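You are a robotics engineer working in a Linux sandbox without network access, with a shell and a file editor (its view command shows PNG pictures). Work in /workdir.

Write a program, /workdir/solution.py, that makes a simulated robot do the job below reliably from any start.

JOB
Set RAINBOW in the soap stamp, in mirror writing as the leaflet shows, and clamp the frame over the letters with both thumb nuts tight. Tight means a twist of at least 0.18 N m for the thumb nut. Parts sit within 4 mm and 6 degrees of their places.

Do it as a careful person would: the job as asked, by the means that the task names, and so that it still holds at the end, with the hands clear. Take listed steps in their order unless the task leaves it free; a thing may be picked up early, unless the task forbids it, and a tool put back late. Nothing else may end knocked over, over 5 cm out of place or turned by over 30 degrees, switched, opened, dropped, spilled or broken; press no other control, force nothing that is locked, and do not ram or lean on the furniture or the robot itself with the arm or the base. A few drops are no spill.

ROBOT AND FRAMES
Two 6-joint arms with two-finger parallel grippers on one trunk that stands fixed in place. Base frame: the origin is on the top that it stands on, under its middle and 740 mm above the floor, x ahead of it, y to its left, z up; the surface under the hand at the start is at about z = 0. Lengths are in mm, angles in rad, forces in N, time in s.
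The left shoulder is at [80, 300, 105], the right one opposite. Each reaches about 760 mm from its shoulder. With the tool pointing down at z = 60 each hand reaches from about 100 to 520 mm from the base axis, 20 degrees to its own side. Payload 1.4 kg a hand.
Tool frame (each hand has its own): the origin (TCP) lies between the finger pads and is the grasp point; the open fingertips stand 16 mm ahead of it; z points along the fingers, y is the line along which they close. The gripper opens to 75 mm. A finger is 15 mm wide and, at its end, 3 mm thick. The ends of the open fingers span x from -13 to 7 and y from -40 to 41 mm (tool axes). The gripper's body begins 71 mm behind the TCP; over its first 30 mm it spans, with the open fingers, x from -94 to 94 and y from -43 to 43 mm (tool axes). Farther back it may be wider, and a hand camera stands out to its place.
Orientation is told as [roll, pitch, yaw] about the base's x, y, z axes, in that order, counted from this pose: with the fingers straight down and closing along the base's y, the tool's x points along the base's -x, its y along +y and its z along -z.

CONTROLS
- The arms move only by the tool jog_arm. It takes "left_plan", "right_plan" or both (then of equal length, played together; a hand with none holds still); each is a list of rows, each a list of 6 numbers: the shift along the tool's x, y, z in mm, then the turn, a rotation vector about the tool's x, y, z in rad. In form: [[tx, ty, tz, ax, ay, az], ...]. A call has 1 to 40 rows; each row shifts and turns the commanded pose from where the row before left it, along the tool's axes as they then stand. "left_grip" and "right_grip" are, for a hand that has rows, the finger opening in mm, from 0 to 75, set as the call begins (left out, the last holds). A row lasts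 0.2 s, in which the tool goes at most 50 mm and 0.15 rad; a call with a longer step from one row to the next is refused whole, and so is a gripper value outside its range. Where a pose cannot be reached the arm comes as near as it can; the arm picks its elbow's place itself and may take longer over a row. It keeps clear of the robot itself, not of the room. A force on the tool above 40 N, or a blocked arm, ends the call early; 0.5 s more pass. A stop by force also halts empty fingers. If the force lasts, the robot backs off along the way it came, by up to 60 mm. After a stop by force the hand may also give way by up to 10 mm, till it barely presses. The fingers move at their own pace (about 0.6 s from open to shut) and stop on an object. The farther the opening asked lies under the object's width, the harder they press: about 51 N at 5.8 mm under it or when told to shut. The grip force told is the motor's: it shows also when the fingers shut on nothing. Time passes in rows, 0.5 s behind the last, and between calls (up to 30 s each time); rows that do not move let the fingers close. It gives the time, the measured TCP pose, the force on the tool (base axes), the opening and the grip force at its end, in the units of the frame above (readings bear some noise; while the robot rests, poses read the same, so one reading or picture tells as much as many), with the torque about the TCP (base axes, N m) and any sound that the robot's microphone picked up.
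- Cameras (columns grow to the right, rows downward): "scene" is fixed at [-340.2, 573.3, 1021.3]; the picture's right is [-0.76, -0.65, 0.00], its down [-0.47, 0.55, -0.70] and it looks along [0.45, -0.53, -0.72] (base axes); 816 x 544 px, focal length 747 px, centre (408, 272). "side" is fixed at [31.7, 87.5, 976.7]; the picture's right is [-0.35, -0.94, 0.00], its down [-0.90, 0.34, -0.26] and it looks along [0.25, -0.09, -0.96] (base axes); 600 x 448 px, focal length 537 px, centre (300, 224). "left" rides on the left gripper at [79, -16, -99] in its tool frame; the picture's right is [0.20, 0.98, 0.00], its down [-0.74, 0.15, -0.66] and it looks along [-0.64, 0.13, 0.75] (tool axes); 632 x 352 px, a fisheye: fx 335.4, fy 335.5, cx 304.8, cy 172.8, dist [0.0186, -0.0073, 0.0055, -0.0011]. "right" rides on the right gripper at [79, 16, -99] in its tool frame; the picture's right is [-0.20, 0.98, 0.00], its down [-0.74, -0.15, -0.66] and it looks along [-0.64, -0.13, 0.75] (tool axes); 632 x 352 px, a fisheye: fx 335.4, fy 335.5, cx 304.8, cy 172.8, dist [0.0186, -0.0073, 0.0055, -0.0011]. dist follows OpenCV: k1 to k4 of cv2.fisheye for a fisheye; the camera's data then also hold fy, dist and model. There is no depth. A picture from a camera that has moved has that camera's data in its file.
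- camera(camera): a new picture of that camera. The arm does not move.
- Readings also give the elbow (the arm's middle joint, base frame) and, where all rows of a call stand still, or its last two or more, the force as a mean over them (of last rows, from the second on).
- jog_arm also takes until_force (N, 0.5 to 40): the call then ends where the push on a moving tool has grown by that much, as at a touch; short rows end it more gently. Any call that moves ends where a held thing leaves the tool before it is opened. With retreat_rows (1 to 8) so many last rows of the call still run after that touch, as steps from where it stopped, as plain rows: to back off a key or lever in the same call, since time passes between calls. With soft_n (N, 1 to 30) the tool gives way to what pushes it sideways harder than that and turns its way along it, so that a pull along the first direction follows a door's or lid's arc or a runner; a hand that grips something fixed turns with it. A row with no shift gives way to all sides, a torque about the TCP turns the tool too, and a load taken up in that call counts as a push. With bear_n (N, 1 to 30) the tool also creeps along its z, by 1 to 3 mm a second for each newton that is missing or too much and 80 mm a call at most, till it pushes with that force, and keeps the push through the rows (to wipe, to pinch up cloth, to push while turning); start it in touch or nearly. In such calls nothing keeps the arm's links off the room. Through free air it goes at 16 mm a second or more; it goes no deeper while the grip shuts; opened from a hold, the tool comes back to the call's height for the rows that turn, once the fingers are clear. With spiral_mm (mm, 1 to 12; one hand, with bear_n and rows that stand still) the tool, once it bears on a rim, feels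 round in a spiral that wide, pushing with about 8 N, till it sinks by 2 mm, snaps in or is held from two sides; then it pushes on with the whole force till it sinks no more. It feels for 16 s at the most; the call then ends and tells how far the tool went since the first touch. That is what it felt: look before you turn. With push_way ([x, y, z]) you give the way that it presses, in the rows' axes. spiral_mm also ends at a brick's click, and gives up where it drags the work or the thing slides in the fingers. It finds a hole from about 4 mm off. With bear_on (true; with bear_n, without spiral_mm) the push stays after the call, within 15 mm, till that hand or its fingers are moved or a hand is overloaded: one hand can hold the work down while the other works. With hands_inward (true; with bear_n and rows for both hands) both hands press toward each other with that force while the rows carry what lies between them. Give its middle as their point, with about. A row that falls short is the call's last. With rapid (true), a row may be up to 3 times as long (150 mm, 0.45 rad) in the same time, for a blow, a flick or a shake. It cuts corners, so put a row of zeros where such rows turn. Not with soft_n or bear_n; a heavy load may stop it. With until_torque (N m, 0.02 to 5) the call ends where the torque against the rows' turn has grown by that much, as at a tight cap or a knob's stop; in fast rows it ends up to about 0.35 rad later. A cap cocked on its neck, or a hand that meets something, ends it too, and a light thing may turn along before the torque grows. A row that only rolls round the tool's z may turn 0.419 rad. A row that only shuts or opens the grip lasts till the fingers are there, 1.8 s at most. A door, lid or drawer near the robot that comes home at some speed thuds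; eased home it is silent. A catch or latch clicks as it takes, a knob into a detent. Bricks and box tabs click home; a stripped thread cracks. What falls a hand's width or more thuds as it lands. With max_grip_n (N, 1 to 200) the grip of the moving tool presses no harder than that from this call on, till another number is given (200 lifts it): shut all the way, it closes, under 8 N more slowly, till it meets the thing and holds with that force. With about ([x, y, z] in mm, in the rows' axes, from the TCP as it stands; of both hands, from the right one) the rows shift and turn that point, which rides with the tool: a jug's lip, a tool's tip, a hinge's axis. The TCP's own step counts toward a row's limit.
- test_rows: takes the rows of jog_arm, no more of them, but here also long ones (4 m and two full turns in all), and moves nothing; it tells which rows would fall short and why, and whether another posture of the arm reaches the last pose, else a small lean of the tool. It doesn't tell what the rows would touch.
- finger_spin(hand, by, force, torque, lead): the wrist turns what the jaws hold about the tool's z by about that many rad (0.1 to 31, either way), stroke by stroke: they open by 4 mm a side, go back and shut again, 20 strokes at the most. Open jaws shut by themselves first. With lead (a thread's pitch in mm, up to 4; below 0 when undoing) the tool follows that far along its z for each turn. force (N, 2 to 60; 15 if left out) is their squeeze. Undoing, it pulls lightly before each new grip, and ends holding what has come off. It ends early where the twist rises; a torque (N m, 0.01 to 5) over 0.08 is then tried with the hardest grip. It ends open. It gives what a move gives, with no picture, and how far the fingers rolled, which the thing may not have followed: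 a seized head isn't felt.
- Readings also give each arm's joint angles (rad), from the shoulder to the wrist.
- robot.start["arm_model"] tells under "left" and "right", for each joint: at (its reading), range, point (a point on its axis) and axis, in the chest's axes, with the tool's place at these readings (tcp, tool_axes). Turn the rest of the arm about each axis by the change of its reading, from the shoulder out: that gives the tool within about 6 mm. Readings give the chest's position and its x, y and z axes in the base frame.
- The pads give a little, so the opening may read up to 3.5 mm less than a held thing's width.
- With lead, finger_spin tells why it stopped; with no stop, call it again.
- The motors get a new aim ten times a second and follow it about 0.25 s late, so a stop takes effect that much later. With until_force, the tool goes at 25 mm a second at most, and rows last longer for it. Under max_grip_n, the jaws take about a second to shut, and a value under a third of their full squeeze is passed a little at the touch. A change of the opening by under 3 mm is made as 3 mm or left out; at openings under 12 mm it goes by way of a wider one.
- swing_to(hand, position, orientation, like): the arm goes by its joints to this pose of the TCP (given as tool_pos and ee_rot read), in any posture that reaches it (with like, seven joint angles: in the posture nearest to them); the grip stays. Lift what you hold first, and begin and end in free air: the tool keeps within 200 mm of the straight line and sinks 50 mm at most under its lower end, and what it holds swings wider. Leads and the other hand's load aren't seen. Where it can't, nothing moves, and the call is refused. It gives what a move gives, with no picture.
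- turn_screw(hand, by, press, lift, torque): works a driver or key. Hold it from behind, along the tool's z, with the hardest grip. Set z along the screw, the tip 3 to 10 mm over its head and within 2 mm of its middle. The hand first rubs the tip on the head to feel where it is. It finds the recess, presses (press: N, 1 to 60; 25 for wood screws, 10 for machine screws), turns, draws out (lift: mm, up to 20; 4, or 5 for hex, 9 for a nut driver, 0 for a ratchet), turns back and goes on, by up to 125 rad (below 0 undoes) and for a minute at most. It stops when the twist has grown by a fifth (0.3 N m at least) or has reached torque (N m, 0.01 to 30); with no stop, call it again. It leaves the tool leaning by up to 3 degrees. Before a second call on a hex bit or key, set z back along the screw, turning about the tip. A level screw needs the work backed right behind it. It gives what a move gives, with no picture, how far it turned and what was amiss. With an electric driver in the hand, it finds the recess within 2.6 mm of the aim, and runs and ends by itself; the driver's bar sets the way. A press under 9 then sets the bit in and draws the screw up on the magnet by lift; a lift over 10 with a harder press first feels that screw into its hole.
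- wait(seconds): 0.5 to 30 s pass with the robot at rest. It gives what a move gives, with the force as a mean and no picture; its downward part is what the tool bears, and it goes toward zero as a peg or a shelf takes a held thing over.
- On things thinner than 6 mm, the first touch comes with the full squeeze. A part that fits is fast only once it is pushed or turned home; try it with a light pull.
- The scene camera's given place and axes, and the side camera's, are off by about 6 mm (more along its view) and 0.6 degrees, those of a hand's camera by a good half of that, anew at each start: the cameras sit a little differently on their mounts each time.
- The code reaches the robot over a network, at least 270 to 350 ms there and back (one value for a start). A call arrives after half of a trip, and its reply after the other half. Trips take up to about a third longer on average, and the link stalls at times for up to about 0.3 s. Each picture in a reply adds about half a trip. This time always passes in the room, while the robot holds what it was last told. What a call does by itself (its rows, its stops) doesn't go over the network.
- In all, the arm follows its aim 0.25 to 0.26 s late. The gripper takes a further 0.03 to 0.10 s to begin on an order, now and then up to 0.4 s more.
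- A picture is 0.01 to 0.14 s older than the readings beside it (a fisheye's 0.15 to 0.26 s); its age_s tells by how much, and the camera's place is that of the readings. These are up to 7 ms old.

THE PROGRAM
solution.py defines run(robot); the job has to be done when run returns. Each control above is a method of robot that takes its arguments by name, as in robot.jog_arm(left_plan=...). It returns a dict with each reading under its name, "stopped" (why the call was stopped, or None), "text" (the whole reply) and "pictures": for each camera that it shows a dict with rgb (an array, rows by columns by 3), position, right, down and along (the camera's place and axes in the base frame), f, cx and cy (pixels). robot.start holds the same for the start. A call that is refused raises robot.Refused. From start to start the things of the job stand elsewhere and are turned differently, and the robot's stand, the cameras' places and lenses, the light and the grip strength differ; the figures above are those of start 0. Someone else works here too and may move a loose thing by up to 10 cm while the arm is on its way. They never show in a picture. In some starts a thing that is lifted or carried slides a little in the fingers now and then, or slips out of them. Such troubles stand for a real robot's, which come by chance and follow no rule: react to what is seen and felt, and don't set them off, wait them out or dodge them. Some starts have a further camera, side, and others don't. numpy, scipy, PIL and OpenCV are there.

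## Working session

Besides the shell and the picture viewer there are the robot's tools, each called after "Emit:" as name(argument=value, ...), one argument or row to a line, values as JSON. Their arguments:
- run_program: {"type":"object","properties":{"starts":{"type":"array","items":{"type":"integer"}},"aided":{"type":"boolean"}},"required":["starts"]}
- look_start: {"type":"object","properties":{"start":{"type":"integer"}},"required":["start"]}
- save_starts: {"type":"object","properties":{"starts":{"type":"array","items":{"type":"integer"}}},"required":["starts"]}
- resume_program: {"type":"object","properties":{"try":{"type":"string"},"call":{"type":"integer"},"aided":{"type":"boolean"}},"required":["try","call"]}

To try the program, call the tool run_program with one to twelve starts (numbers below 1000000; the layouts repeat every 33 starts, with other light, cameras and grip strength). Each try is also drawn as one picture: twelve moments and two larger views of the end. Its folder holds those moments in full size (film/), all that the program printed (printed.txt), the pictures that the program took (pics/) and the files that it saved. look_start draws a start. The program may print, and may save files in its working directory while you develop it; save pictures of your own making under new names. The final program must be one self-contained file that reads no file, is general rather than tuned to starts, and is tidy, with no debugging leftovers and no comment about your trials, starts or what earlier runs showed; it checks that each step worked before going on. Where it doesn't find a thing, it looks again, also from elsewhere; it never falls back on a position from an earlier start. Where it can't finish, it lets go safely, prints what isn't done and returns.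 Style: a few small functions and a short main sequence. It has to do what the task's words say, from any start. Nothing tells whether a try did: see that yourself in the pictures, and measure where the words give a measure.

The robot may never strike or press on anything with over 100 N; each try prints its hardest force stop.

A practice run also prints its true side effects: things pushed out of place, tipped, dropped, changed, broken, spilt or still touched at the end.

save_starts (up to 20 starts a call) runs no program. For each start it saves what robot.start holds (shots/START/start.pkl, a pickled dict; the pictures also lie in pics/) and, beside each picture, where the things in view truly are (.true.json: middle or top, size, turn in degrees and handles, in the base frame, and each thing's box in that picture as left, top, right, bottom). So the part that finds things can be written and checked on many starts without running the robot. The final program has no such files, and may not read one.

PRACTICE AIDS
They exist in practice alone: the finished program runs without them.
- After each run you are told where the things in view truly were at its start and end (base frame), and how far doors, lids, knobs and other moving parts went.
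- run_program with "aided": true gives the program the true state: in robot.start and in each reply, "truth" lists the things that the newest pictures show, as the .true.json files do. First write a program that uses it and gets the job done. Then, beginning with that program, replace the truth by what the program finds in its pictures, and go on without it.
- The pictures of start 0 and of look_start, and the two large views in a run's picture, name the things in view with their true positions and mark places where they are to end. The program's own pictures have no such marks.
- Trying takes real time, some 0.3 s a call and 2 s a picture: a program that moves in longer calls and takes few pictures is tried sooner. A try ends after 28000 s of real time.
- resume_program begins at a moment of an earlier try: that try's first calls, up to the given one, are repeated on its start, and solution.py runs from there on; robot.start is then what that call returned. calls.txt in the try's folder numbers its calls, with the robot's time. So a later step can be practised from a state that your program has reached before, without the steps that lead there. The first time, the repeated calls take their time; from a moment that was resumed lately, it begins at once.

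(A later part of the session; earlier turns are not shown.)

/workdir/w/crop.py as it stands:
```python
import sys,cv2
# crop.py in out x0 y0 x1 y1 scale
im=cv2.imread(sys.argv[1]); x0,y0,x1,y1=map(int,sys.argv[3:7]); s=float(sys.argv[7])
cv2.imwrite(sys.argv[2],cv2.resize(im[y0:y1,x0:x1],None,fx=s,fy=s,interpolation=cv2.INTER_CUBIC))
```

```bash
cd /workdir; ls runs/004_start0 runs/004_start0/pics; head -c 9000 runs/004_start0/printed.txt; cat runs/004_start0/calls.txt | head -20
```

```text
runs/004_start0:
calls.txt
film
film.png
log.pkl
pics
printed.txt
solution.py

runs/004_start0/pics:
000_left.json
000_left.png
000_right.json
000_right.png
000_scene.json
000_scene.png
000_side.json
000_side.png
002_right.json
002_right.png
004_right.json
004_right.png
007_right.json
007_right.png
009_right.json
009_right.png
011_right.json
011_right.png
014_right.json
014_right.png
016_right.json
016_right.png
018_right.json
018_right.png
021_right.json
021_right.png
023_right.json
023_right.png
025_right.json
025_right.png
028_right.json
028_right.png
030_right.json
030_right.png
033_right.json
033_right.png
035_right.json
035_right.png
038_right.json
038_right.png
040_right.json
040_right.png
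042_right.json
042_right.png
045_right.json
045_right.png
047_right.json
047_right.png
cmd [ 380. -250.  200.] err [ 13.4 -24.2 -57.6] [1.2  1.21 0.39] F [-0.3, -0.8, -3.1] q [0.059, 0.447, 0.0, 1.213, 1.504, 1.55, 0.052] None [] 0.4 1.1
time_s: 1.1
left_tool_pos: [399.3, 292.0, 115.0]
left_ee_rot: [-0.024, -0.002, 0.007]
left_contact_force: [-0.3, -0.1, 0.5]
left_ft_torque: [-0.05, -0.01, 0.0]
left_opening: 74.9
left_grasp_force: 0.1
left_joint angles: [0.01, 0.435, 0.0, 1.335, 1.372, 1.548, 0.017]
left_elbow: [190.9, 299.1, 345.1]
right_tool_pos: [393.4, -274.2, 142.4]
right_ee_rot: [0.021, 0.021, 0.007]
right_contact_force: [-0.3, -0.8, -3.1]
right_ft_torque: [0.02, -0.06, 0.03]
right_opening: 74.9
right_grasp_force: 0.0
right_joint angles: [0.059, 0.447, 0.0, 1.213, 1.504, 1.55, 0.052]
right_elbow: [194.0, -291.9, 343.0]
right hand out of reach, approached as far as the arm can: row 2 (row 2: joint 4 at its end (1 is at the shoulder); short by 5.0 mm and 0.0 rad)
right joints allow a turn about the tool's z of: [2.094, -2.094]
chest position: [0.0, 0.1, 105.1]
chest axes: [[1.0, 0.0, 0.0], [0.0, 1.0, 0.0], [0.0, 0.0, 1.0]]
dict_keys(['stopped', 'text', 'time_s', 'left_tool_pos', 'left_ee_rot', 'left_contact_force', 'left_ft_torque', 'left_opening', 'left_grasp_force', 'left_joint angles', 'left_elbow', 'right_tool_pos', 'right_ee_rot', 'right_contact_force', 'right_ft_torque', 'right_opening', 'right_grasp_force', 'right_joint angles', 'right_elbow', 'right hand out of reach, approached as far as the arm can', "right joints allow a turn about the tool's z of", 'chest position', 'chest axes', 'truth', 'pictures'])
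taken
cmd [ 380. -150.  200.] err [  4.6 -22.5 -47. ] [0.89 3.34 1.62] F [5.0, 1.4, 3.2] q [0.372, 0.197, 0.0, 1.487, 1.178, 1.653, 0.335] None [] 0.6 3.2
cmd [380. -50. 200.] err [ 11.  -22.  -38.5] [ 2.26 -0.33  1.23] F [-3.8, -3.7, -3.6] q [0.613, 0.365, 0.0, 1.241, 1.216, 1.733, 0.571] None [] 0.5 5.3
cmd [ 380. -180.  150.] err [  9.1 -24.3 -48.8] [-1.08  2.01 -1.88] F [4.1, 0.9, 1.9] q [0.288, 0.236, 0.0, 1.641, 1.056, 1.66, 0.307] None [] 0.6 8.0
cmd [ 400. -200.  120.] err [  0.6 -25.4 -45.2] [-0.67  1.13 -1.43] F [-4.8, -0.3, -2.3] q [0.209, 0.33, 0.0, 1.621, 1.04, 1.62, 0.23] None [] 0.4 9.7
cmd [ 300. -140.  150.] err [ 21.2 -22.9 -46.1] [ 0.12 -1.2   0.8 ] F [4.6, 1.5, 1.6] q [0.428, 0.223, 0.0, 1.656, 1.243, 1.578, 0.415] None [] 0.6 12.0
cmd [ 230. -140.  150.] err [ 14.9 -25.3 -42.7] [-0.52  0.11  0.52] F [3.5, 1.7, 1.4] q [0.536, -0.016, 0.0, 1.911, 1.251, 1.576, 0.527] None [] 0.5 14.0
cmd [ 220. -140.   80.] err [  9.9 -26.9 -34.3] [-0.4   0.11  0.11] F [0.2, -0.9, 1.3] q [0.56, -0.019, 0.0, 2.166, 1.0, 1.576, 0.559] None [] 0.4 15.9
cmd [ 220. -140.   80.] err [ 11.7 -24.8 -41.7] [-0.68  0.3  -2.91] F [3.1, 1.5, 0.5] q [0.803, -0.009, 0.0, 2.189, 0.976, 1.574, -0.717] None [] 1.2 20.6
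cmd [ 220. -190.   60.] err [  4.7 -14.4 -39.6] [ 1.23  1.76 -1.4 ] F [0.8, 4.1, 4.1] q [0.672, -0.113, 0.0, 2.356, 0.908, 1.536, -0.874] None [] 0.5 22.4
cmd [220. -90.  60.] err [ 10.6 -30.9 -40.5] [-0.69 -0.12  0.81] F [-1.3, -2.4, -0.1] q [0.925, 0.131, 0.0, 2.121, 0.899, 1.58, -0.66] None [] 0.5 24.6
cmd [ 381. -101.   80.] err [  0.3 -20.6 -39.8] [ 1.34  1.18 -0.9 ] F [-3.1, -2.9, 0.0] q [0.572, 0.531, 0.0, 1.485, 1.129, 1.539, -0.721] None [] 0.8 27.3
cmd [ 381. -101.   50.] err [  6.5 -17.1 -30.6] [ 1.66  0.43 -0.79] F [0.4, 0.5, 2.0] q [0.572, 0.565, 0.0, 1.515, 1.052, 1.543, -0.723] None [] 0.4 29.1
cmd [ 381. -101.   60.] err [ 12.6 -15.7 -40.2] [ 1.9  -0.65  2.02] F [0.6, -0.4, 0.3] q [0.445, 0.604, 0.0, 1.456, 1.058, 1.545, 0.41] None [] 1.3 33.2
cmd [ 290. -329.  100.] err [ 16.5 -16.7 -46.1] [ 1.2  -0.31 -1.83] F [3.6, 0.0, 0.8] q [-0.173, 0.122, 0.0, 1.979, 1.037, 1.55, -0.141] None [] 1.1 36.5
cmd [ 220. -329.   50.] err [ 18.2 -15.  -32.3] [ 0.97 -1.09 -0.68] F [3.8, 4.3, 10.8] q [-0.215, -0.093, 0.0, 2.351, 0.869, 1.55, -0.202] None [] 0.5 38.6
cmd [ 146. -212.   80.] err [  88.9 -128.1  -62.7] [  0.65  -2.41 -40.99] F [4.5, -0.2, 7.5] q [-0.169, -0.14, 0.0, 2.389, 0.85, 1.567, -0.239] None [] 0.4 40.4
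cmd [ 146. -212.   35.] err [  88.9 -128.   -17.8] [  0.54  -2.45 -40.88] F [4.1, -1.6, 6.9] q [-0.169, -0.14, 0.0, 2.389, 0.848, 1.569, -0.241] None [] 0.3 42.0
cmd [ 220. -140.  100.] err [ 104.2 -190.4  -29.5] [ 3.000e-02 -1.180e+00 -3.758e+01] F [-3.9, 1.4, -0.6] q [-0.187, 0.127, 0.0, 1.906, 1.089, 1.574, 0.468] None [] 0.7 44.9
cmd [ 220. -140.  100.] err [ 108.8 -190.4  -29.7] [ -0.29   0.31 -37.51] F [4.1, 0.1, 0.8] q [-0.262, 0.077, 0.0, 1.965, 1.107, 1.574, 1.178] None [] 0.6 47.8
cmd [ 221. -140.  100.] err [ 108.3 -190.5  -29.7] [ -0.28   0.32 -38.48] F [3.5, -0.5, 0.1] q [-0.262, 0.077, 0.0, 1.965, 1.107, 1.574, 1.196] None [] 0.3 49.4
cmd [ 222. -140.  100.] err [ 107.  -191.2  -29.7] [ -0.18   0.37 -38.71] F [3.9, 0.0, -0.2] q [-0.265, 0.077, 0.0, 1.965, 1.107, 1.574, 1.196] None [] 0.3 50.5
cmd [ 223. -140.  100.] err [ 105.9 -191.7  -29.8] [ -0.18   0.37 -38.77] F [1.7, 1.0, 0.7] q [-0.267, 0.077, 0.0, 1.967, 1.107, 1.574, 1.196] None [] 0.4 51.6
cmd [ 224. -140.  100.] err [ 104.9 -191.7  -29.8] [ -0.18   0.37 -38.77] F [2.0, 0.7, -0.5] q [-0.267, 0.077, 0.0, 1.967, 1.107, 1.574, 1.196] None [] 0.3 52.6
cmd [ 223. -140.  100.] err [ 105.8 -191.7  -29.8] [ -0.18   0.37 -38.77] F [1.3, 0.3, -0.6] q [-0.267, 0.077, 0.0, 1.967, 1.107, 1.574, 1.196] None [] 0.3 53.6
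cmd [ 222. -140.  100.] err [ 106.8 -191.7  -29.7] [ -0.18   0.37 -38.88] F [2.6, -0.1, 1.0] q [-0.267, 0.077, 0.0, 1.967, 1.107, 1.574, 1.196] None [] 0.3 54.7
cmd [ 221. -140.  100.] err [ 107.8 -191.7  -29.7] [ -0.18   0.37 -38.88] F [2.3, -0.9, -0.1] q [-0.267, 0.075, 0.0, 1.967, 1.107, 1.574, 1.196] None [] 0.3 55.8
cmd [ 220. -140.  100.] err [ 108.7 -191.5  -29.6] [ -0.18   0.37 -38.88] F [3.4, -0.2, 0.6] q [-0.267, 0.075, 0.0, 1.967, 1.107, 1.574, 1.197] None [] 0.4 56.8
cmd [ 219. -140.  100.] err [ 109.  -191.4  -29.6] [ -0.18   0.37 -38.88] F [4.6, -0.9, 0.5] q [-0.267, 0.072, 0.0, 1.97, 1.107, 1.574, 1.197] None [] 0.3 57.8
cmd [ 218. -140.  100.] err [ 109.3 -190.9  -30.3] [ -0.23   0.47 -38.88] F [4.9, -1.8, 0.2] q [-0.267, 0.072, 0.0, 1.974, 1.107, 1.574, 1.199] None [] 0.3 58.9
cmd [ 218. -139.  100.] err [ 109.2 -191.3  -29.8] [ -0.23   0.47 -39.  ] F [4.7, -0.7, 0.5] q [-0.264, 0.07, 0.0, 1.974, 1.107, 1.574, 1.203] None [] 0.3 59.9
cmd [ 218. -138.  100.] err [ 109.1 -192.2  -29.9] [ -0.23   0.47 -39.11] F [3.7, -1.3, 1.1] q [-0.264, 0.07, 0.0, 1.974, 1.107, 1.574, 1.204] None [] 0.3 61.0
cmd [ 218. -137.  100.] err [ 109.5 -192.6  -29.8] [ -0.23   0.48 -39.22] F [3.0, -1.0, 0.0] q [-0.262, 0.068, 0.0, 1.974, 1.107, 1.574, 1.208] None [] 0.4 62.0
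cmd [ 218. -136.  100.] err [ 109.7 -193.4  -29.9] [ -0.22   0.48 -39.4 ] F [2.2, -1.3, 0.0] q [-0.262, 0.068, 0.0, 1.976, 1.107, 1.573, 1.213] None [] 0.3 63.0
cmd [ 218. -137.  100.] err [ 109.6 -192.4  -29.9] [ -0.22   0.48 -39.51] F [2.2, -1.9, 0.7] q [-0.262, 0.068, 0.0, 1.976, 1.107, 1.573, 1.213] None [] 0.3 64.1
cmd [ 218. -138.  100.] err [ 109.5 -191.5  -29.8] [ -0.22   0.48 -39.51] F [3.2, -1.2, 1.2] q [-0.262, 0.068, 0.0, 1.976, 1.107, 1.573, 1.213] None [] 0.3 65.1
cmd [ 218. -139.  100.] err [ 109.4 -190.9  -29.8] [ -0.22   0.48 -39.51] F [3.9, -1.0, 0.5] q [-0.264, 0.068, 0.0, 1.976, 1.107, 1.573, 1.213] None [] 0.3 66.2
cmd [ 218. -140.  100.] err [ 109.1 -190.2  -30. ] [ -0.2    0.42 -39.63] F [3.8, -1.7, 0.7] q [-0.265, 0.068, 0.0, 1.976, 1.107, 1.573, 1.211] None [] 0.4 67.2
cmd [ 218. -141.  100.] err [ 109.  -189.7  -29.9] [ -0.2    0.42 -39.68] F [4.1, -0.7, 0.8] q [-0.267, 0.066, 0.0, 1.976, 1.107, 1.573, 1.211] None [] 0.3 68.2
cmd [ 218. -142.  100.] err [ 108.8 -188.9  -29.5] [ -0.17   0.37 -39.68] F [4.4, -0.3, 0.3] q [-0.267, 0.065, 0.0, 1.977, 1.107, 1.573, 1.211] None [] 0.2 69.3
time_s: 72.2
left_tool_pos: [399.3, 292.1, 115.0]
left_ee_rot: [-0.023, -0.002, 0.007]
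left_contact_force: [-0.6, 0.8, -0.1]
left_mean force: [0.03, -0.04, -0.01]
left_ft_torque: [-0.01, 0.0, -0.04]
left_opening: 74.9
left_grasp_force: 0.0
left_joint angles: [0.01, 0.435, 0.0, 1.335, 1.372, 1.548, 0.017]
left_elbow: [190.9, 299.1, 345.1]
right_tool_pos: [326.5, -330.9, 70.4]
right_ee_rot: [-0.008, 0.0, -1.478]
right_contact_force: [3.5, 0.0, 0.4]
right_mean force: [4.29, -0.45, 0.71]
right_ft_torque: [-0.07, -0.01, -0.03]
right_opening: 74.9
right_grasp_force: 0.2
right_joint angles: [-0.269, 0.065, 0.0, 1.977, 1.107, 1.573, 1.211]
right_elbow: [96.0, -310.1, 368.0]
chest position: [0.0, 0.1, 105.1]
chest axes: [[1.0, 0.0, 0.0], [0.0, 1.0, 0.0], [0.0, 0.0, 1.0]]
right hand would fall short: row 1 (row 1: joint 6 at its end (1 is at the shoulder); short by 2.0 mm and 2.147 rad; another posture of the arm reaches the last pose)
1 1.1 s jog_arm
2 1.4 s camera
3 3.2 s jog_arm
4 3.6 s camera
5 5.3 s jog_arm
6 5.7 s camera
7 8.0 s jog_arm
8 8.3 s camera
9 9.7 s jog_arm
10 10.0 s camera
11 12.0 s jog_arm
12 12.4 s camera
13 14.0 s jog_arm
14 14.3 s camera
15 15.9 s jog_arm
16 16.3 s camera
17 20.6 s jog_arm
18 20.9 s camera
19 22.4 s jog_arm
20 22.8 s camera
```

View /workdir/runs/004_start0/film.png

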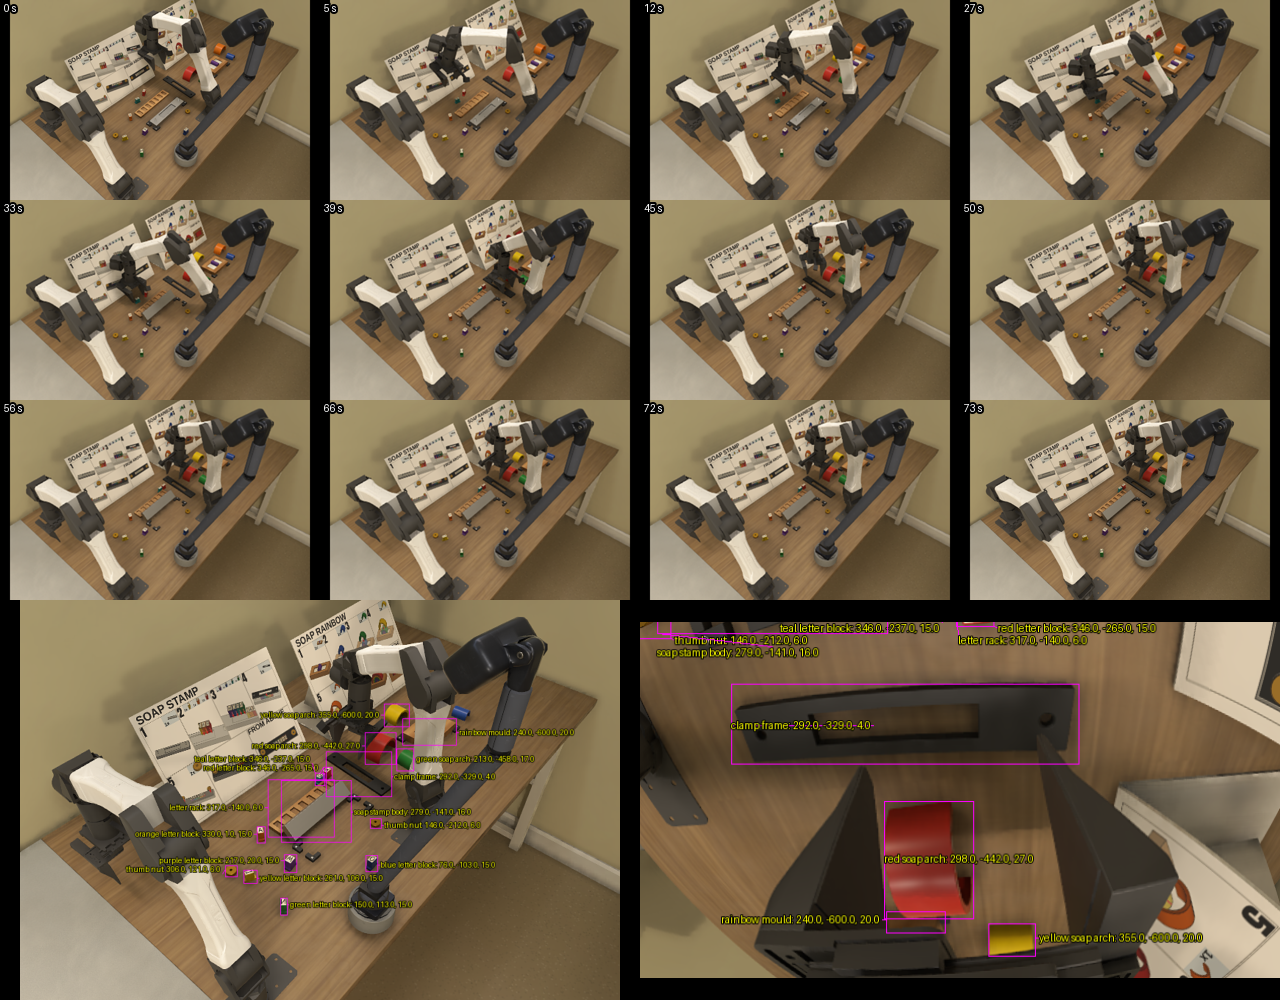

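```bash
cd /workdir; cat > w/mont.py <<'E'
import sys,cv2,numpy as np,os
# mont.py out cols scale files...
out,cols,s=sys.argv[1],int(sys.argv[2]),float(sys.argv[3])
ims=[]
for f in sys.argv[4:]:
    im=cv2.imread(f); im=cv2.resize(im,None,fx=s,fy=s,interpolation=cv2.INTER_CUBIC if s>=1 else cv2.INTER_AREA)
    cv2.putText(im,os.path.basename(f)[:-4],(4,14),0,0.5,(0,255,255),1); ims.append(im)
H=max(i.shape[0] for i in ims);W=max(i.shape[1] for i in ims)
ims=[cv2.copyMakeBorder(i,0,H-i.shape[0],0,W-i.shape[1],0) for i in ims]
while len(ims)%cols: ims.append(np.zeros_like(ims[0]))
cv2.imwrite(out,np.vstack([np.hstack(ims[i:i+cols]) for i in range(0,len(ims),cols)]))
E
cd runs/004_start0/pics; python3 /workdir/w/mont.py /workdir/w/a.png 3 1 004_right.png 007_right.png 009_right.png 011_right.png 014_right.png 016_right.png 018_right.png 021_right.png 023_right.png 025_right.png 028_right.png 030_right.png; python3 /workdir/w/crop.py 007_right.png /workdir/w/b.png 0 0 632 352 2.8
```

```text
(no output)
```

View /workdir/w/a.png

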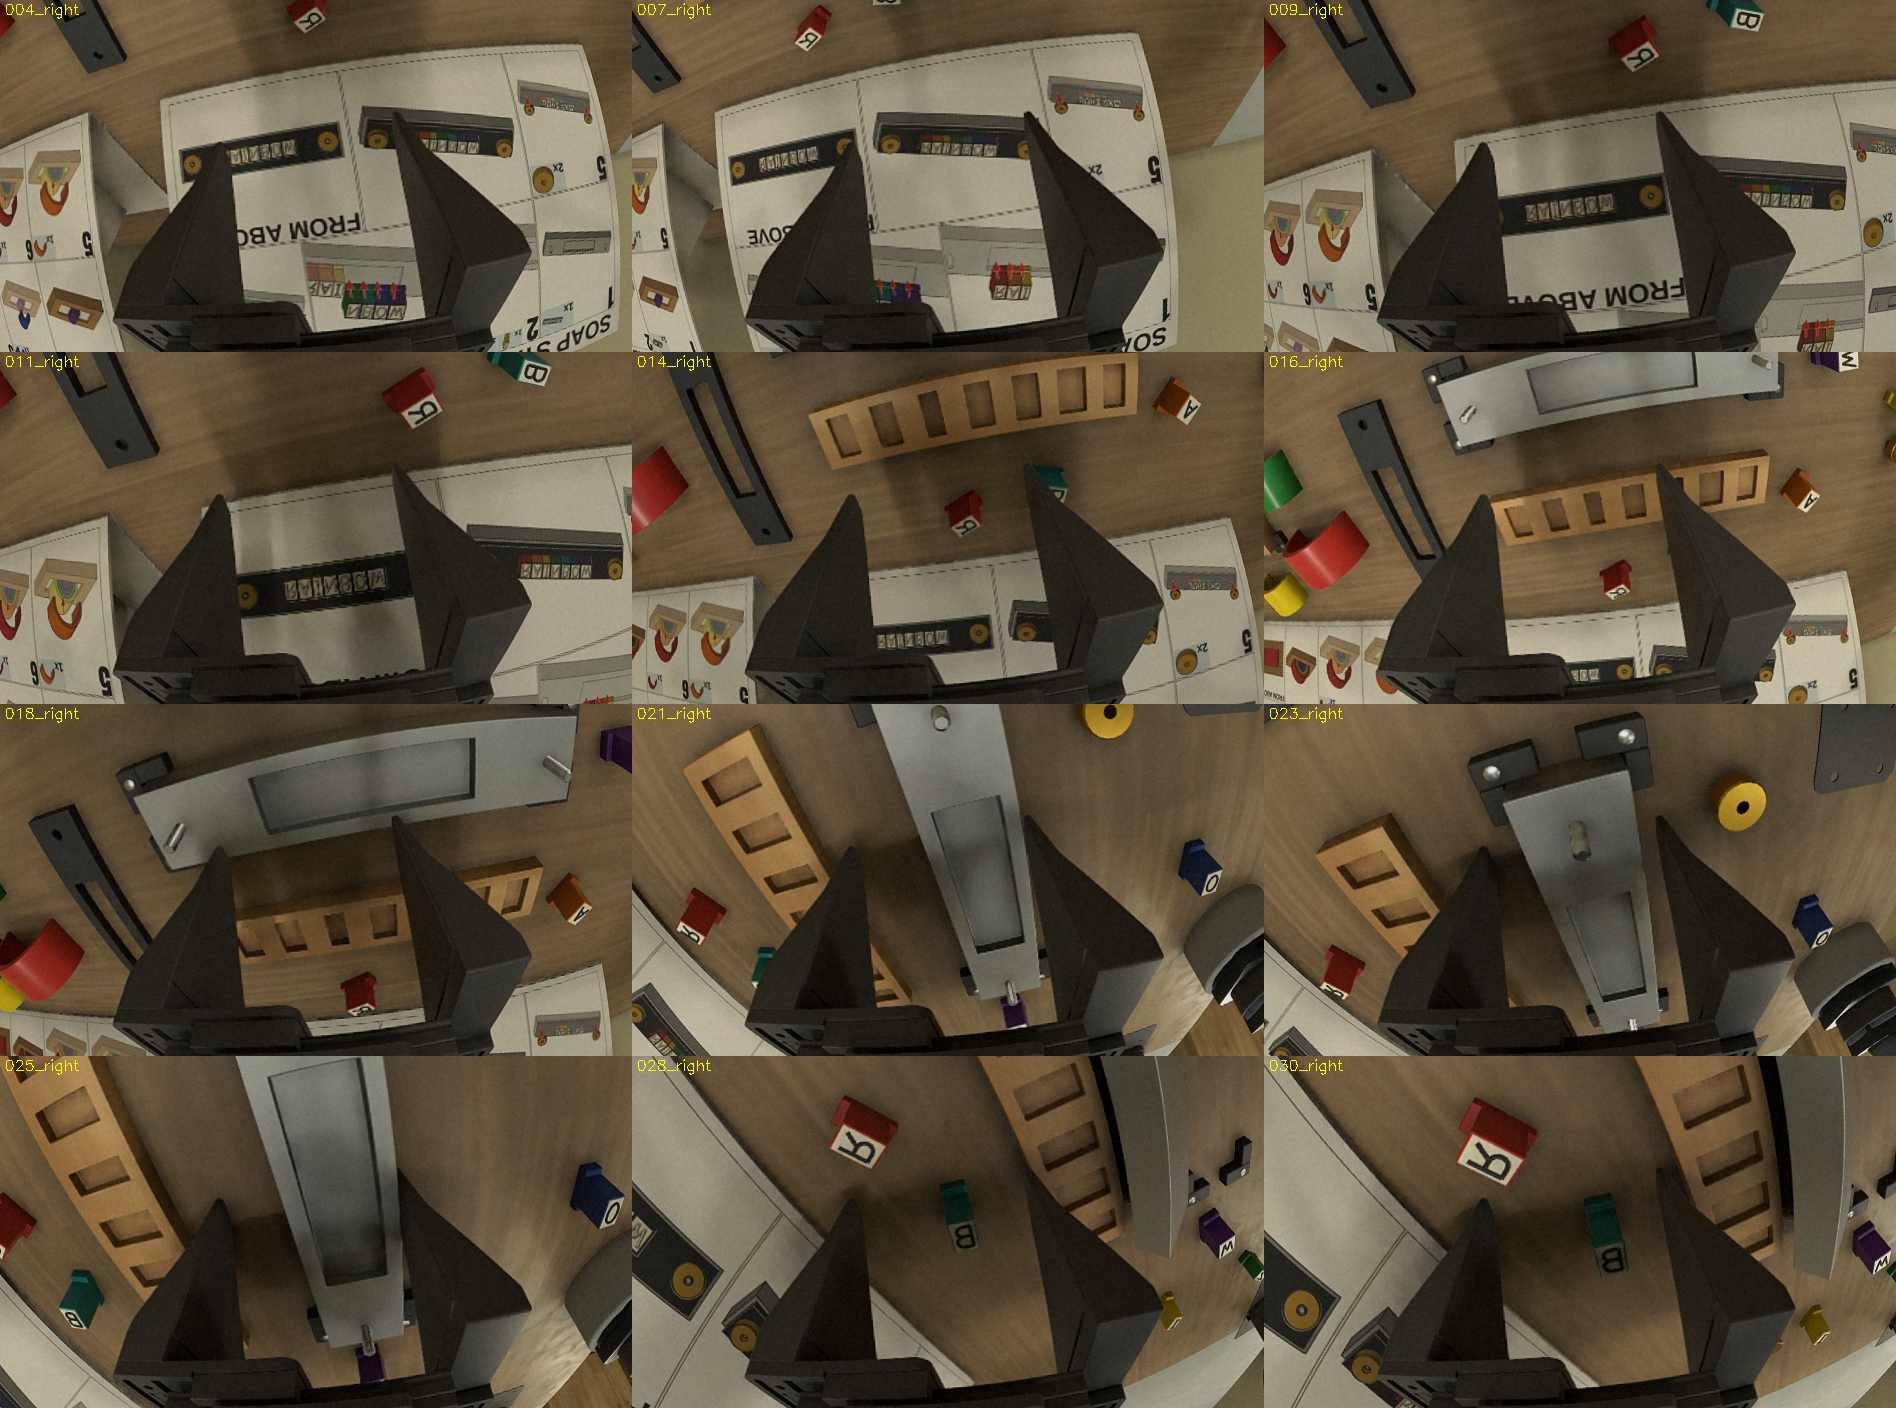

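```bash
cd /workdir; python3 - <<'E'
import cv2,numpy as np
P='runs/004_start0/pics/'
def c(f,x0,y0,x1,y1,s,rot=True,g=1.6):
    im=cv2.imread(P+f)[y0:y1,x0:x1]
    if rot: im=im[::-1,::-1]
    return cv2.resize(np.clip(im*g,0,255).astype(np.uint8),None,fx=s,fy=s,interpolation=cv2.INTER_CUBIC)
a=c('011_right.png',232,160,632,280,4.5)
b=np.hstack([c('030_right.png',180,30,280,140,6,g=2),c('030_right.png',290,125,390,235,6,g=3),c('025_right.png',532,90,632,200,6,g=2)])
d=np.hstack([c('004_right.png',280,230,430,330,6),c('007_right.png',300,230,450,330,6)])
cv2.imwrite('w/a.png',np.vstack([a,b,d]))
E
```

```text
(no output)
```

View /workdir/w/a.png

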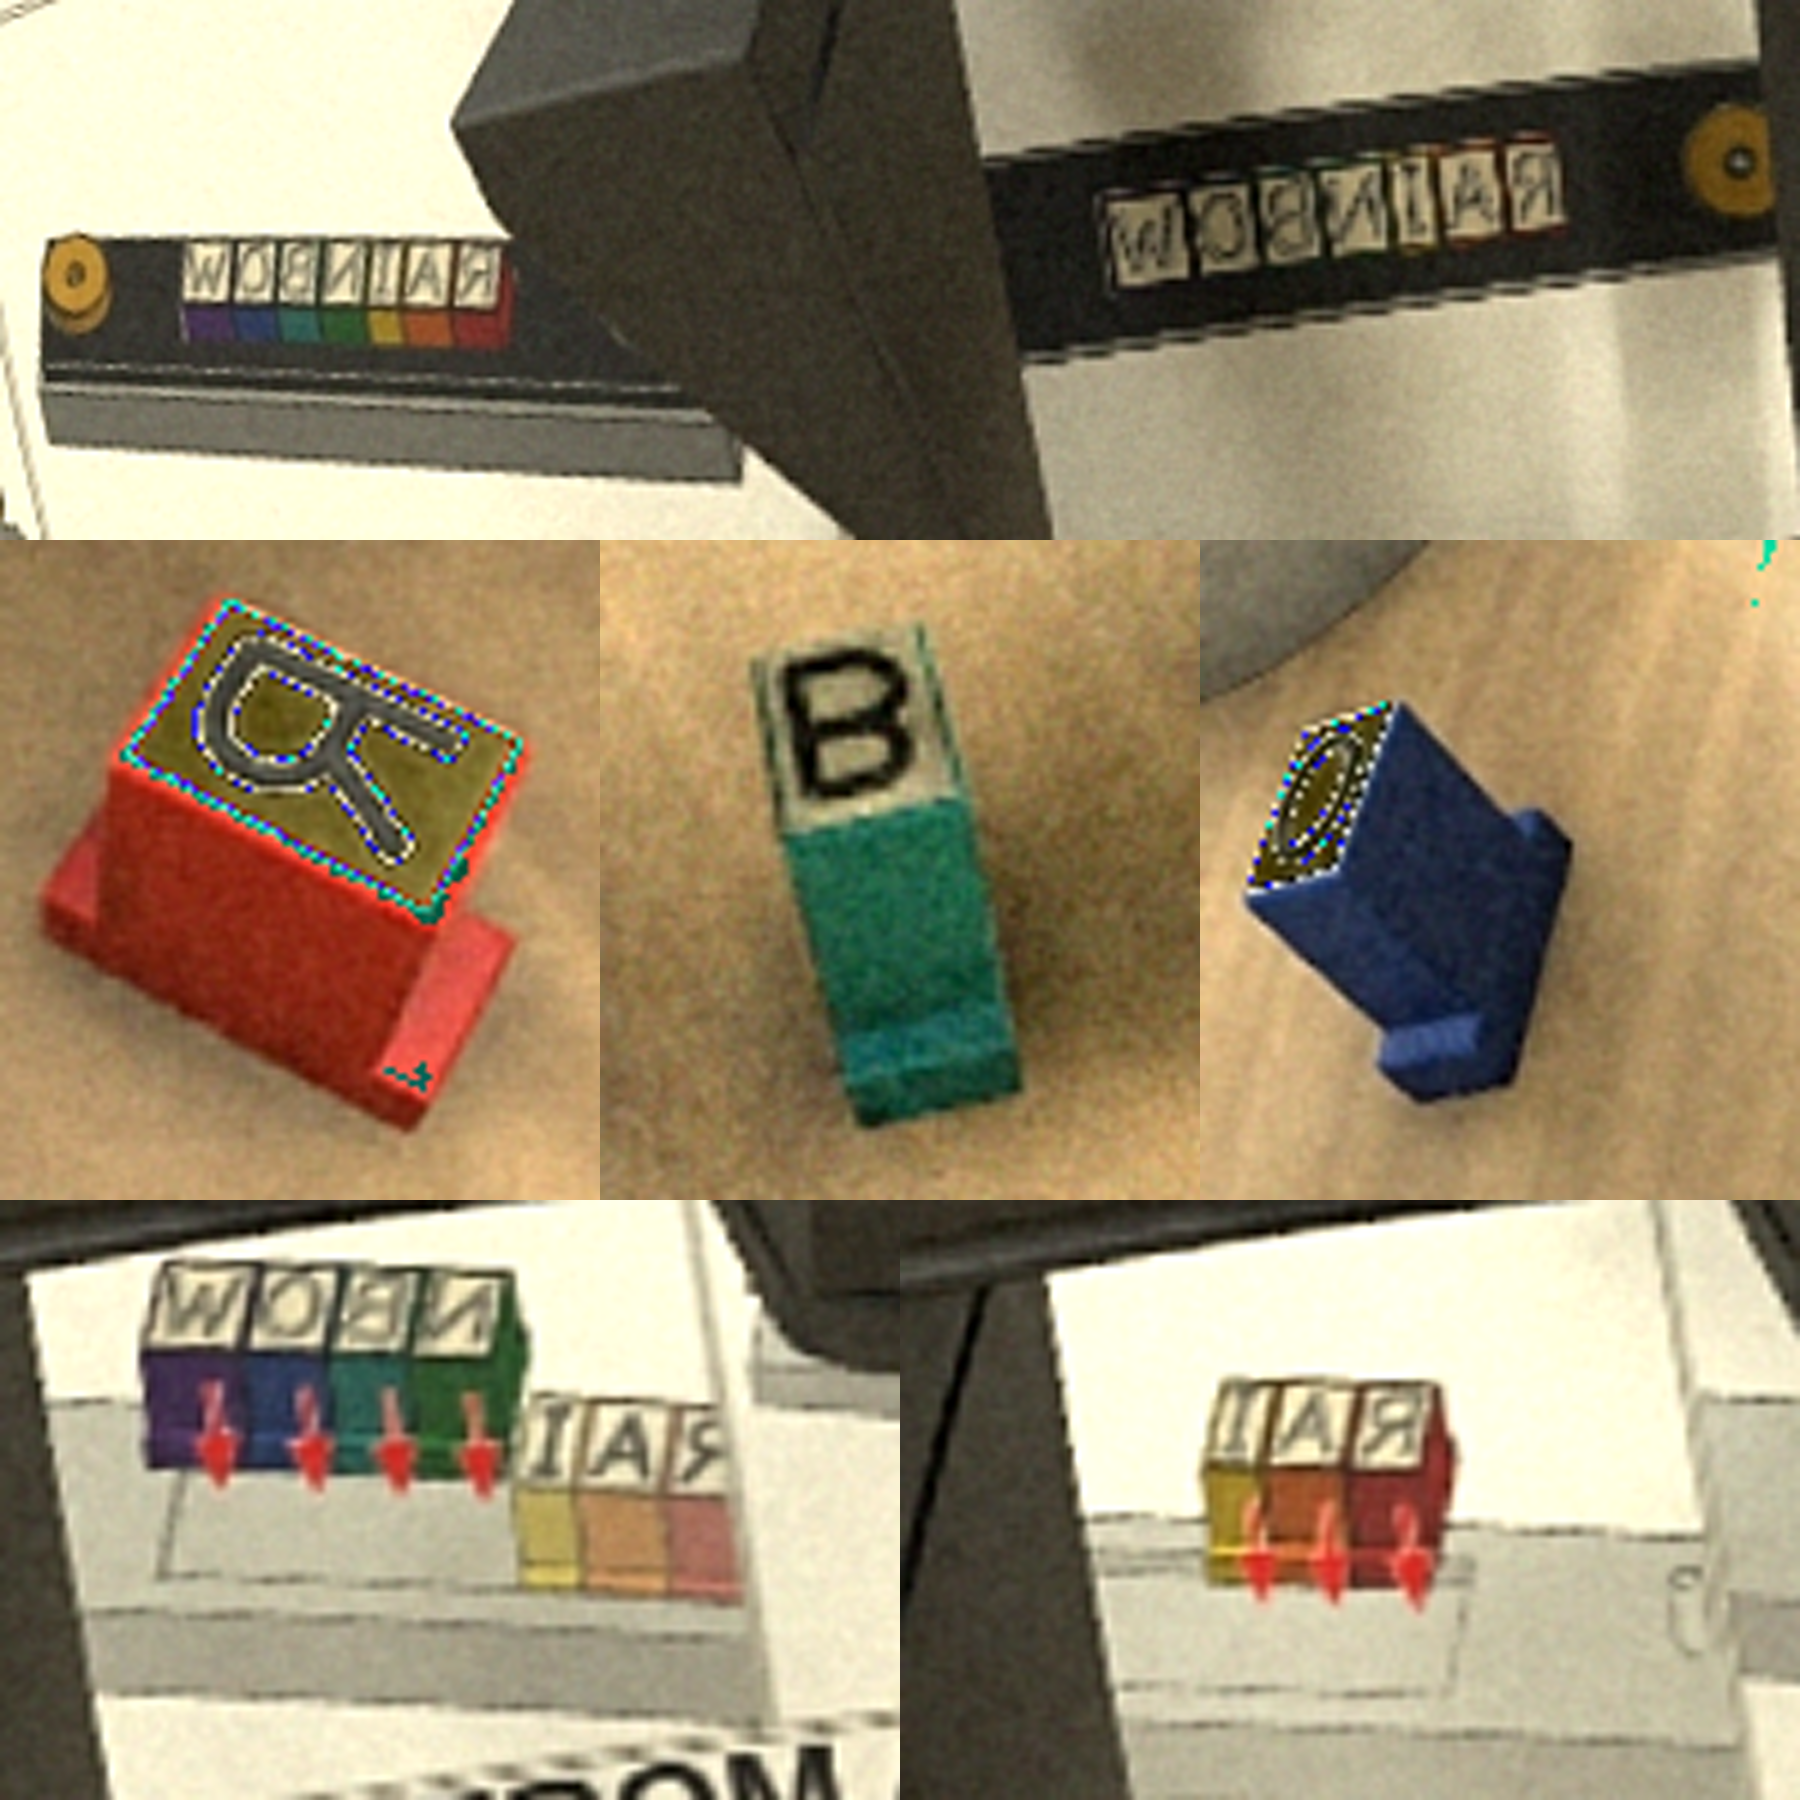

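```bash
cd /workdir; cat > w/kin.py <<'E'
import numpy as np
from scipy.spatial.transform import Rotation as Rot
R0=np.diag([-1.,1,-1])
J6=[0,1,3,4,5,6]
def rotv(v):
    v=np.asarray(v,float);a=np.sqrt(v@v)
    if a<1e-12: return np.eye(3)
    k=v/a;K=np.array([[0,-k[2],k[1]],[k[2],0,-k[0]],[-k[1],k[0],0]])
    return np.eye(3)+np.sin(a)*K+(1-np.cos(a))*K@K
def logr(R): return Rot.from_matrix(R).as_rotvec()
def T(R=np.eye(3),p=(0,0,0)):
    M=np.eye(4);M[:3,:3]=R;M[:3,3]=p;return M
def inv(M): return T(M[:3,:3].T,-M[:3,:3].T@M[:3,3])
def down(p,yaw,pitch=0,roll=0): return T(Rot.from_euler('z',yaw,degrees=True).as_matrix()@Rot.from_euler('xy',[roll,pitch],degrees=True).as_matrix()@R0,p)
def rd(r,h): return T(Rot.from_euler('xyz',r[h+'_ee_rot']).as_matrix()@R0,r[h+'_tool_pos'])
class Kin:
    def __init__(s,start,h):
        m=start['arm_model'][h];c=np.array([0,0,105.])
        s.at=np.array(m['at'])[J6];s.lim=np.array(m['range'])[J6]
        s.pt=np.array(m['point'])[J6]+c;s.ax=np.array(m['axis'])[J6];s.ax/=np.linalg.norm(s.ax,axis=1)[:,None]
        s.T0=T(Rot.from_matrix(np.array(m['tool_axes']).T).as_matrix(),np.array(m['tcp'])+c)
    def fk(s,q,jac=False):
        M=np.eye(4);P=[];A=[]
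        for p,a,d in zip(s.pt,s.ax,q-s.at):
            P.append(M[:3,:3]@p+M[:3,3]);A.append(M[:3,:3]@a)
            R=rotv(a*d);M=M@T(R,p-R@p)
        M=M@s.T0
        if not jac: return M
        A=np.array(A);P=np.array(P)
        return M,np.vstack([np.cross(A,M[:3,3]-P).T,A.T]),P,A
    def ik(s,M,q):
        q=np.array(q,float)
        for i in range(60):
            C,J,_,_=s.fk(q,True)
            e=np.r_[M[:3,3]-C[:3,3],200*logr(M[:3,:3]@C[:3,:3].T)];J[3:]*=200
            if e@e<1e-6: return q if ((q>s.lim[:,0]+.02)&(q<s.lim[:,1]-.02)).all() else None
            d=np.linalg.solve(J.T@J+10*np.eye(6),J.T@e);q+=d*min(1,.4/np.abs(d).max())
        return None
E
python3 - <<'E'
import sys;sys.path.insert(0,'w')
from kin import *
import pickle
s=pickle.load(open('shots/0/start.pkl','rb'));L=pickle.load(open('runs/004_start0/log.pkl','rb'))
k=Kin(s,'right')
for r in L[:38:2]:
    q=np.array(r['right_joint angles'])[J6];M=k.fk(q);N=rd(r,'right')
    print((M[:3,3]-N[:3,3]).round(2),np.degrees(logr(M[:3,:3]@N[:3,:3].T)).round(2))
print([ (key,type(v)) for key,v in L[1].items()])
for h in ('left','right'):
  k=Kin(s,h)
  M,J,P,A=k.fk(np.array([0,0,np.pi/2,np.pi/2,np.pi/2,0]),True)
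  print(P.round(2),A.round(3),M.round(3))
k=Kin(s,'right')
for z in (15,30,50,80,110,140,170):
    print(z,[ (r,None if (q:=k.ik(down([60+r,-300,z],0),k.at)) is None else round(q[3],2)) for r in (60,80,100,130,160,200,250,300,350,400,430,450,470)])
E
```

```text
[-0.15 -0.33 -0.54] [-0.08  0.15 -0.  ]Traceback (most recent call last):
  File "<stdin>", line 7, in <module>
KeyError: 'right_joint angles'
```

```bash
cd /workdir; python3 - <<'E'
import sys;sys.path.insert(0,'w')
from kin import *
import pickle
s=pickle.load(open('shots/0/start.pkl','rb'));L=pickle.load(open('runs/004_start0/log.pkl','rb'))
k=Kin(s,'right')
for r in L[1:38:2]:
    q=np.array(r['right_joint angles'])[J6];M=k.fk(q);N=rd(r,'right')
    print((M[:3,3]-N[:3,3]).round(2),np.degrees(logr(M[:3,:3]@N[:3,:3].T)).round(2))
print([ (key,type(v)) for key,v in L[2].items()]); print(L[2]['truth'][:2])
for h in ('left','right'):
  k=Kin(s,h)
  M,J,P,A=k.fk(np.array([0,0,np.pi/2,np.pi/2,np.pi/2,0]),True)
  print(P.round(2),A.round(3),M.round(3))
k=Kin(s,'right')
for z in (15,30,50,80,110,140,170):
    print(z,[ (r,None if (q:=k.ik(down([60+r,-300,z],0),k.at)) is None else round(float(q[3]),2)) for r in (60,80,100,130,160,200,250,300,350,400,430,450,470)])
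# camera pose in the tool frame
for i in range(1,20,2):
    N=rd(L[i],'right');p=L[i+1]['pictures']['right']
    C=T(np.array([p['right'],p['down'],p['along']]).T,p['position'])
    X=inv(N)@C; print(X[:3,3].round(2),X[:3,:3].T.round(3).ravel())
E
```

```text
[-0.33 -0.12 -0.17] [-0.01  0.03 -0.01]
[-0.22  0.58  0.15] [0.08 0.03 0.09]
[-0.56  0.03 -0.4 ] [-0.06  0.09  0.1 ]
[ 0.42 -0.35  0.5 ] [-0.08 -0.15 -0.05]
[-0.18  0.19  0.29] [-0.04  0.02 -0.07]
[0.24 0.04 0.29] [ 0.13 -0.04 -0.  ]
[-0.16 -0.13 -0.08] [-0.02 -0.   -0.06]
[-0.41 -0.15  0.06] [-0.05  0.13  0.  ]
[ 0.31 -0.02  0.26] [-0.02 -0.07 -0.03]
[-0.13 -0.22 -0.08] [-0.07  0.03 -0.  ]
[-0.13  0.15  0.11] [ 0.08 -0.01 -0.02]
[ 0.   -0.14  0.23] [-0.03 -0.01 -0.01]
[-0.3  -0.14 -0.3 ] [0.   0.04 0.  ]
[ 0.33 -0.17  0.51] [-0.05 -0.08 -0.  ]
[-0.34 -0.31  0.13] [ 0.03  0.04 -0.06]
[-0.11  0.38  0.25] [ 0.04 -0.01  0.01]
[ 0.32 -0.22  0.31] [ 0.02 -0.09  0.01]
[-0.34  0.16 -0.21] [-0.04  0.05  0.05]
[-0.34 -0.05 -0.09] [ 0.1   0.08 -0.  ]
[('stopped', <class 'NoneType'>), ('text', <class 'str'>), ('taken', <class 'str'>), ('truth', <class 'list'>), ('pictures', <class 'dict'>)]
[{'name': 'red letter block', 'centre': [395.0, -165.0, 15.0], 'size': [13.0, 28.0, 29.0], 'yaw': 26.0, 'tilt': 0, 'foot_top_z': [0.0, 29.0]}, {'name': 'orange letter block', 'centre': [330.0, 1.0, 15.0], 'size': [14.0, 28.0, 29.0], 'yaw': -125.0, 'tilt': 0, 'foot_top_z': [0.0, 29.0]}]
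[[ 60.   300.    64.1 ]
 [ 80.   299.99 105.  ]
 [ 79.95 299.96 369.07]
 [324.95 299.98 429.07]
 [364.47 300.06 355.02]
 [324.94 299.99 319.76]] [[ 0.  0. -1.]
 [-0.  1.  0.]
 [-0.  1. -0.]
 [-0.  1.  0.]
 [ 1.  0.  0.]
 [-0. -0.  1.]] [[ -1.     -0.      0.    280.928]
 [ -0.      1.      0.    300.024]
 [ -0.      0.     -1.    188.75 ]
 [  0.      0.      0.      1.   ]]
[[  60.   -300.     64.1 ]
 [  80.   -299.94  105.  ]
 [  79.98 -300.    369.07]
 [ 324.96 -299.98  428.95]
 [ 364.53 -299.94  354.95]
 [ 324.99 -300.02  319.74]] [[ 0.  0.  1.]
 [-0.  1.  0.]
 [-0.  1. -0.]
 [-0.  1.  0.]
 [-1. -0.  0.]
 [-0.  0. -1.]] [[  -1.       0.      -0.     280.969]
 [   0.       1.       0.    -299.969]
 [   0.       0.      -1.     188.727]
 [   0.       0.       0.       1.   ]]
15 [(60, 1.1), (80, 1.03), (100, 0.97), (130, 0.91), (160, 0.88), (200, 0.86), (250, 0.88), (300, 0.93), (350, 1.02), (400, 1.15), (430, 1.25), (450, 1.36), (470, None)]
30 [(60, 1.17), (80, 1.1), (100, 1.05), (130, 0.99), (160, 0.95), (200, 0.93), (250, 0.94), (300, 0.99), (350, 1.07), (400, 1.2), (430, 1.31), (450, 1.42), (470, None)]
50 [(60, 1.26), (80, 1.19), (100, 1.14), (130, 1.08), (160, 1.04), (200, 1.01), (250, 1.02), (300, 1.07), (350, 1.14), (400, 1.27), (430, 1.39), (450, None), (470, None)]
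80 [(60, 1.38), (80, 1.32), (100, 1.27), (130, 1.21), (160, 1.17), (200, 1.14), (250, 1.14), (300, 1.18), (350, 1.26), (400, 1.39), (430, None), (450, None), (470, None)]
110 [(60, 1.49), (80, 1.43), (100, 1.39), (130, 1.33), (160, 1.29), (200, 1.26), (250, 1.26), (300, 1.3), (350, 1.37), (400, None), (430, None), (450, None), (470, None)]
140 [(60, None), (80, None), (100, 1.5), (130, 1.45), (160, 1.41), (200, 1.38), (250, 1.38), (300, 1.42), (350, 1.5), (400, None), (430, None), (450, None), (470, None)]
170 [(60, None), (80, None), (100, None), (130, None), (160, None), (200, 1.5), (250, 1.5), (300, None), (350, None), (400, None), (430, None), (450, None), (470, None)]
[ 75.64  18.74 -96.15] [-0.217  0.976 -0.001 -0.722 -0.162 -0.672 -0.657 -0.145  0.74 ]
[ 78.91  16.57 -99.89] [-0.21   0.978  0.013 -0.742 -0.151 -0.653 -0.637 -0.146  0.757]
[ 77.75  16.08 -99.38] [-0.193  0.981 -0.009 -0.735 -0.151 -0.661 -0.65  -0.121  0.751]
[  77.19   16.79 -100.43] [-0.197  0.98  -0.004 -0.735 -0.15  -0.661 -0.649 -0.127  0.75 ]
[  78.77   18.23 -100.24] [-0.214  0.977  0.005 -0.74  -0.159 -0.653 -0.637 -0.144  0.757]
[ 78.34  17.31 -99.2 ] [-0.209  0.978  0.002 -0.739 -0.157 -0.655 -0.64  -0.139  0.755]
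[ 75.96  18.47 -97.38] [-0.205  0.979 -0.014 -0.725 -0.162 -0.669 -0.657 -0.127  0.743]
[ 78.18  14.01 -99.3 ] [-0.188  0.982  0.    -0.742 -0.142 -0.655 -0.644 -0.124  0.755]
[ 78.74  15.09 -99.46] [-0.198  0.98   0.001 -0.741 -0.149 -0.655 -0.642 -0.13   0.755]
[ 78.26  16.9  -99.5 ] [-0.212  0.977 -0.001 -0.737 -0.16  -0.656 -0.641 -0.138  0.755]
```

```bash
cd /workdir; cat > w/arm0.py <<'E'
import pickle,time
LOG=[]
class Arm:
    def __init__(s,robot,h):
        s.r=robot;s.h=h;s.k=Kin(robot.start,h);s.C=rd(robot.start,h);s.q=s.k.ik(s.C,s.k.at)
    def rec(s,r,tag):
        r=dict(r);r['cmd']=s.C.copy();r['qc']=s.q.copy();r['tag']=tag;r['hand']=s.h;LOG.append(r)
        if 'short' in r['text'] or r['stopped']: print('!!',tag,r['text']); raise SystemExit
        return r
    def goq(s,q,tag='',still=0,step=25,**k):
        M=s.k.fk(q);n=int(max(1,np.ceil(np.linalg.norm(M[:3,3]-s.C[:3,3])/step),np.ceil(np.abs(q-s.q).max()/.09)))
        rows=[];C=s.C
        for i in range(1,n+1):
            N=s.k.fk(s.q+(q-s.q)*i/n);D=inv(C)@N;rows.append([float(x) for x in np.r_[D[:3,3],logr(D[:3,:3])]]);C=N
        r=s.r.jog_arm(**{s.h+'_plan':rows+[[0]*6]*still},**k);s.C=M;s.q=np.array(q)
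        return s.rec(r,tag)
    def go(s,M,tag='',**k):
        q=s.k.ik(M,s.q)
        if q is None: print('no ik',M[:3,3]);return None
        return s.goq(q,tag,**k)
    def swing(s,M,tag='swing'):
        q=s.k.ik(M,s.q)
        r=s.r.swing_to(hand=s.h,position=[float(x) for x in M[:3,3]],orientation=[float(x) for x in Rot.from_matrix(M[:3,:3]@R0).as_euler('xyz')],like=[float(x) for x in np.insert(q,2,0)])
        s.C=M;s.q=q;return s.rec(r,tag)
    def wait(s,t,tag='wait'): return s.rec(s.r.wait(seconds=t),tag)
    def pic(s,tag='pic'): return s.rec(s.r.camera(camera=s.h),tag)
E
cat w/kin.py w/arm0.py > solution.py; cat >> solution.py <<'E'
def run(robot):
  try:
    a=Arm(robot,'right')
    r=a.swing(down([250,-160,110],0)); print(r['text'])
    a.wait(.5);a.wait(2)
    a.go(down([220,-140,100],90),'go');a.wait(.5);a.wait(1);a.wait(3)
    q0=a.q.copy()
    for j in range(6):
        d=[.005,.005,.005,.01,.01,.01][j]
        for i in list(range(1,9))+list(range(7,-9,-1))+list(range(-7,1)):
            q=q0.copy();q[j]+=d*i;a.goq(q,f'sweep{j}',still=1)
        a.wait(3)
    rng=np.random.default_rng(0)
    for i in range(30):
        a.goq(q0+rng.uniform(-1,1,6)*.06,'rand',still=2);a.wait(.5)
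    for i in range(6):
        a.swing(a.k.fk(q0+rng.uniform(-1,1,6)*.06));a.wait(.5)
  finally:
    pickle.dump(LOG,open('log.pkl','wb'))
E
```

```text
(no output)
```

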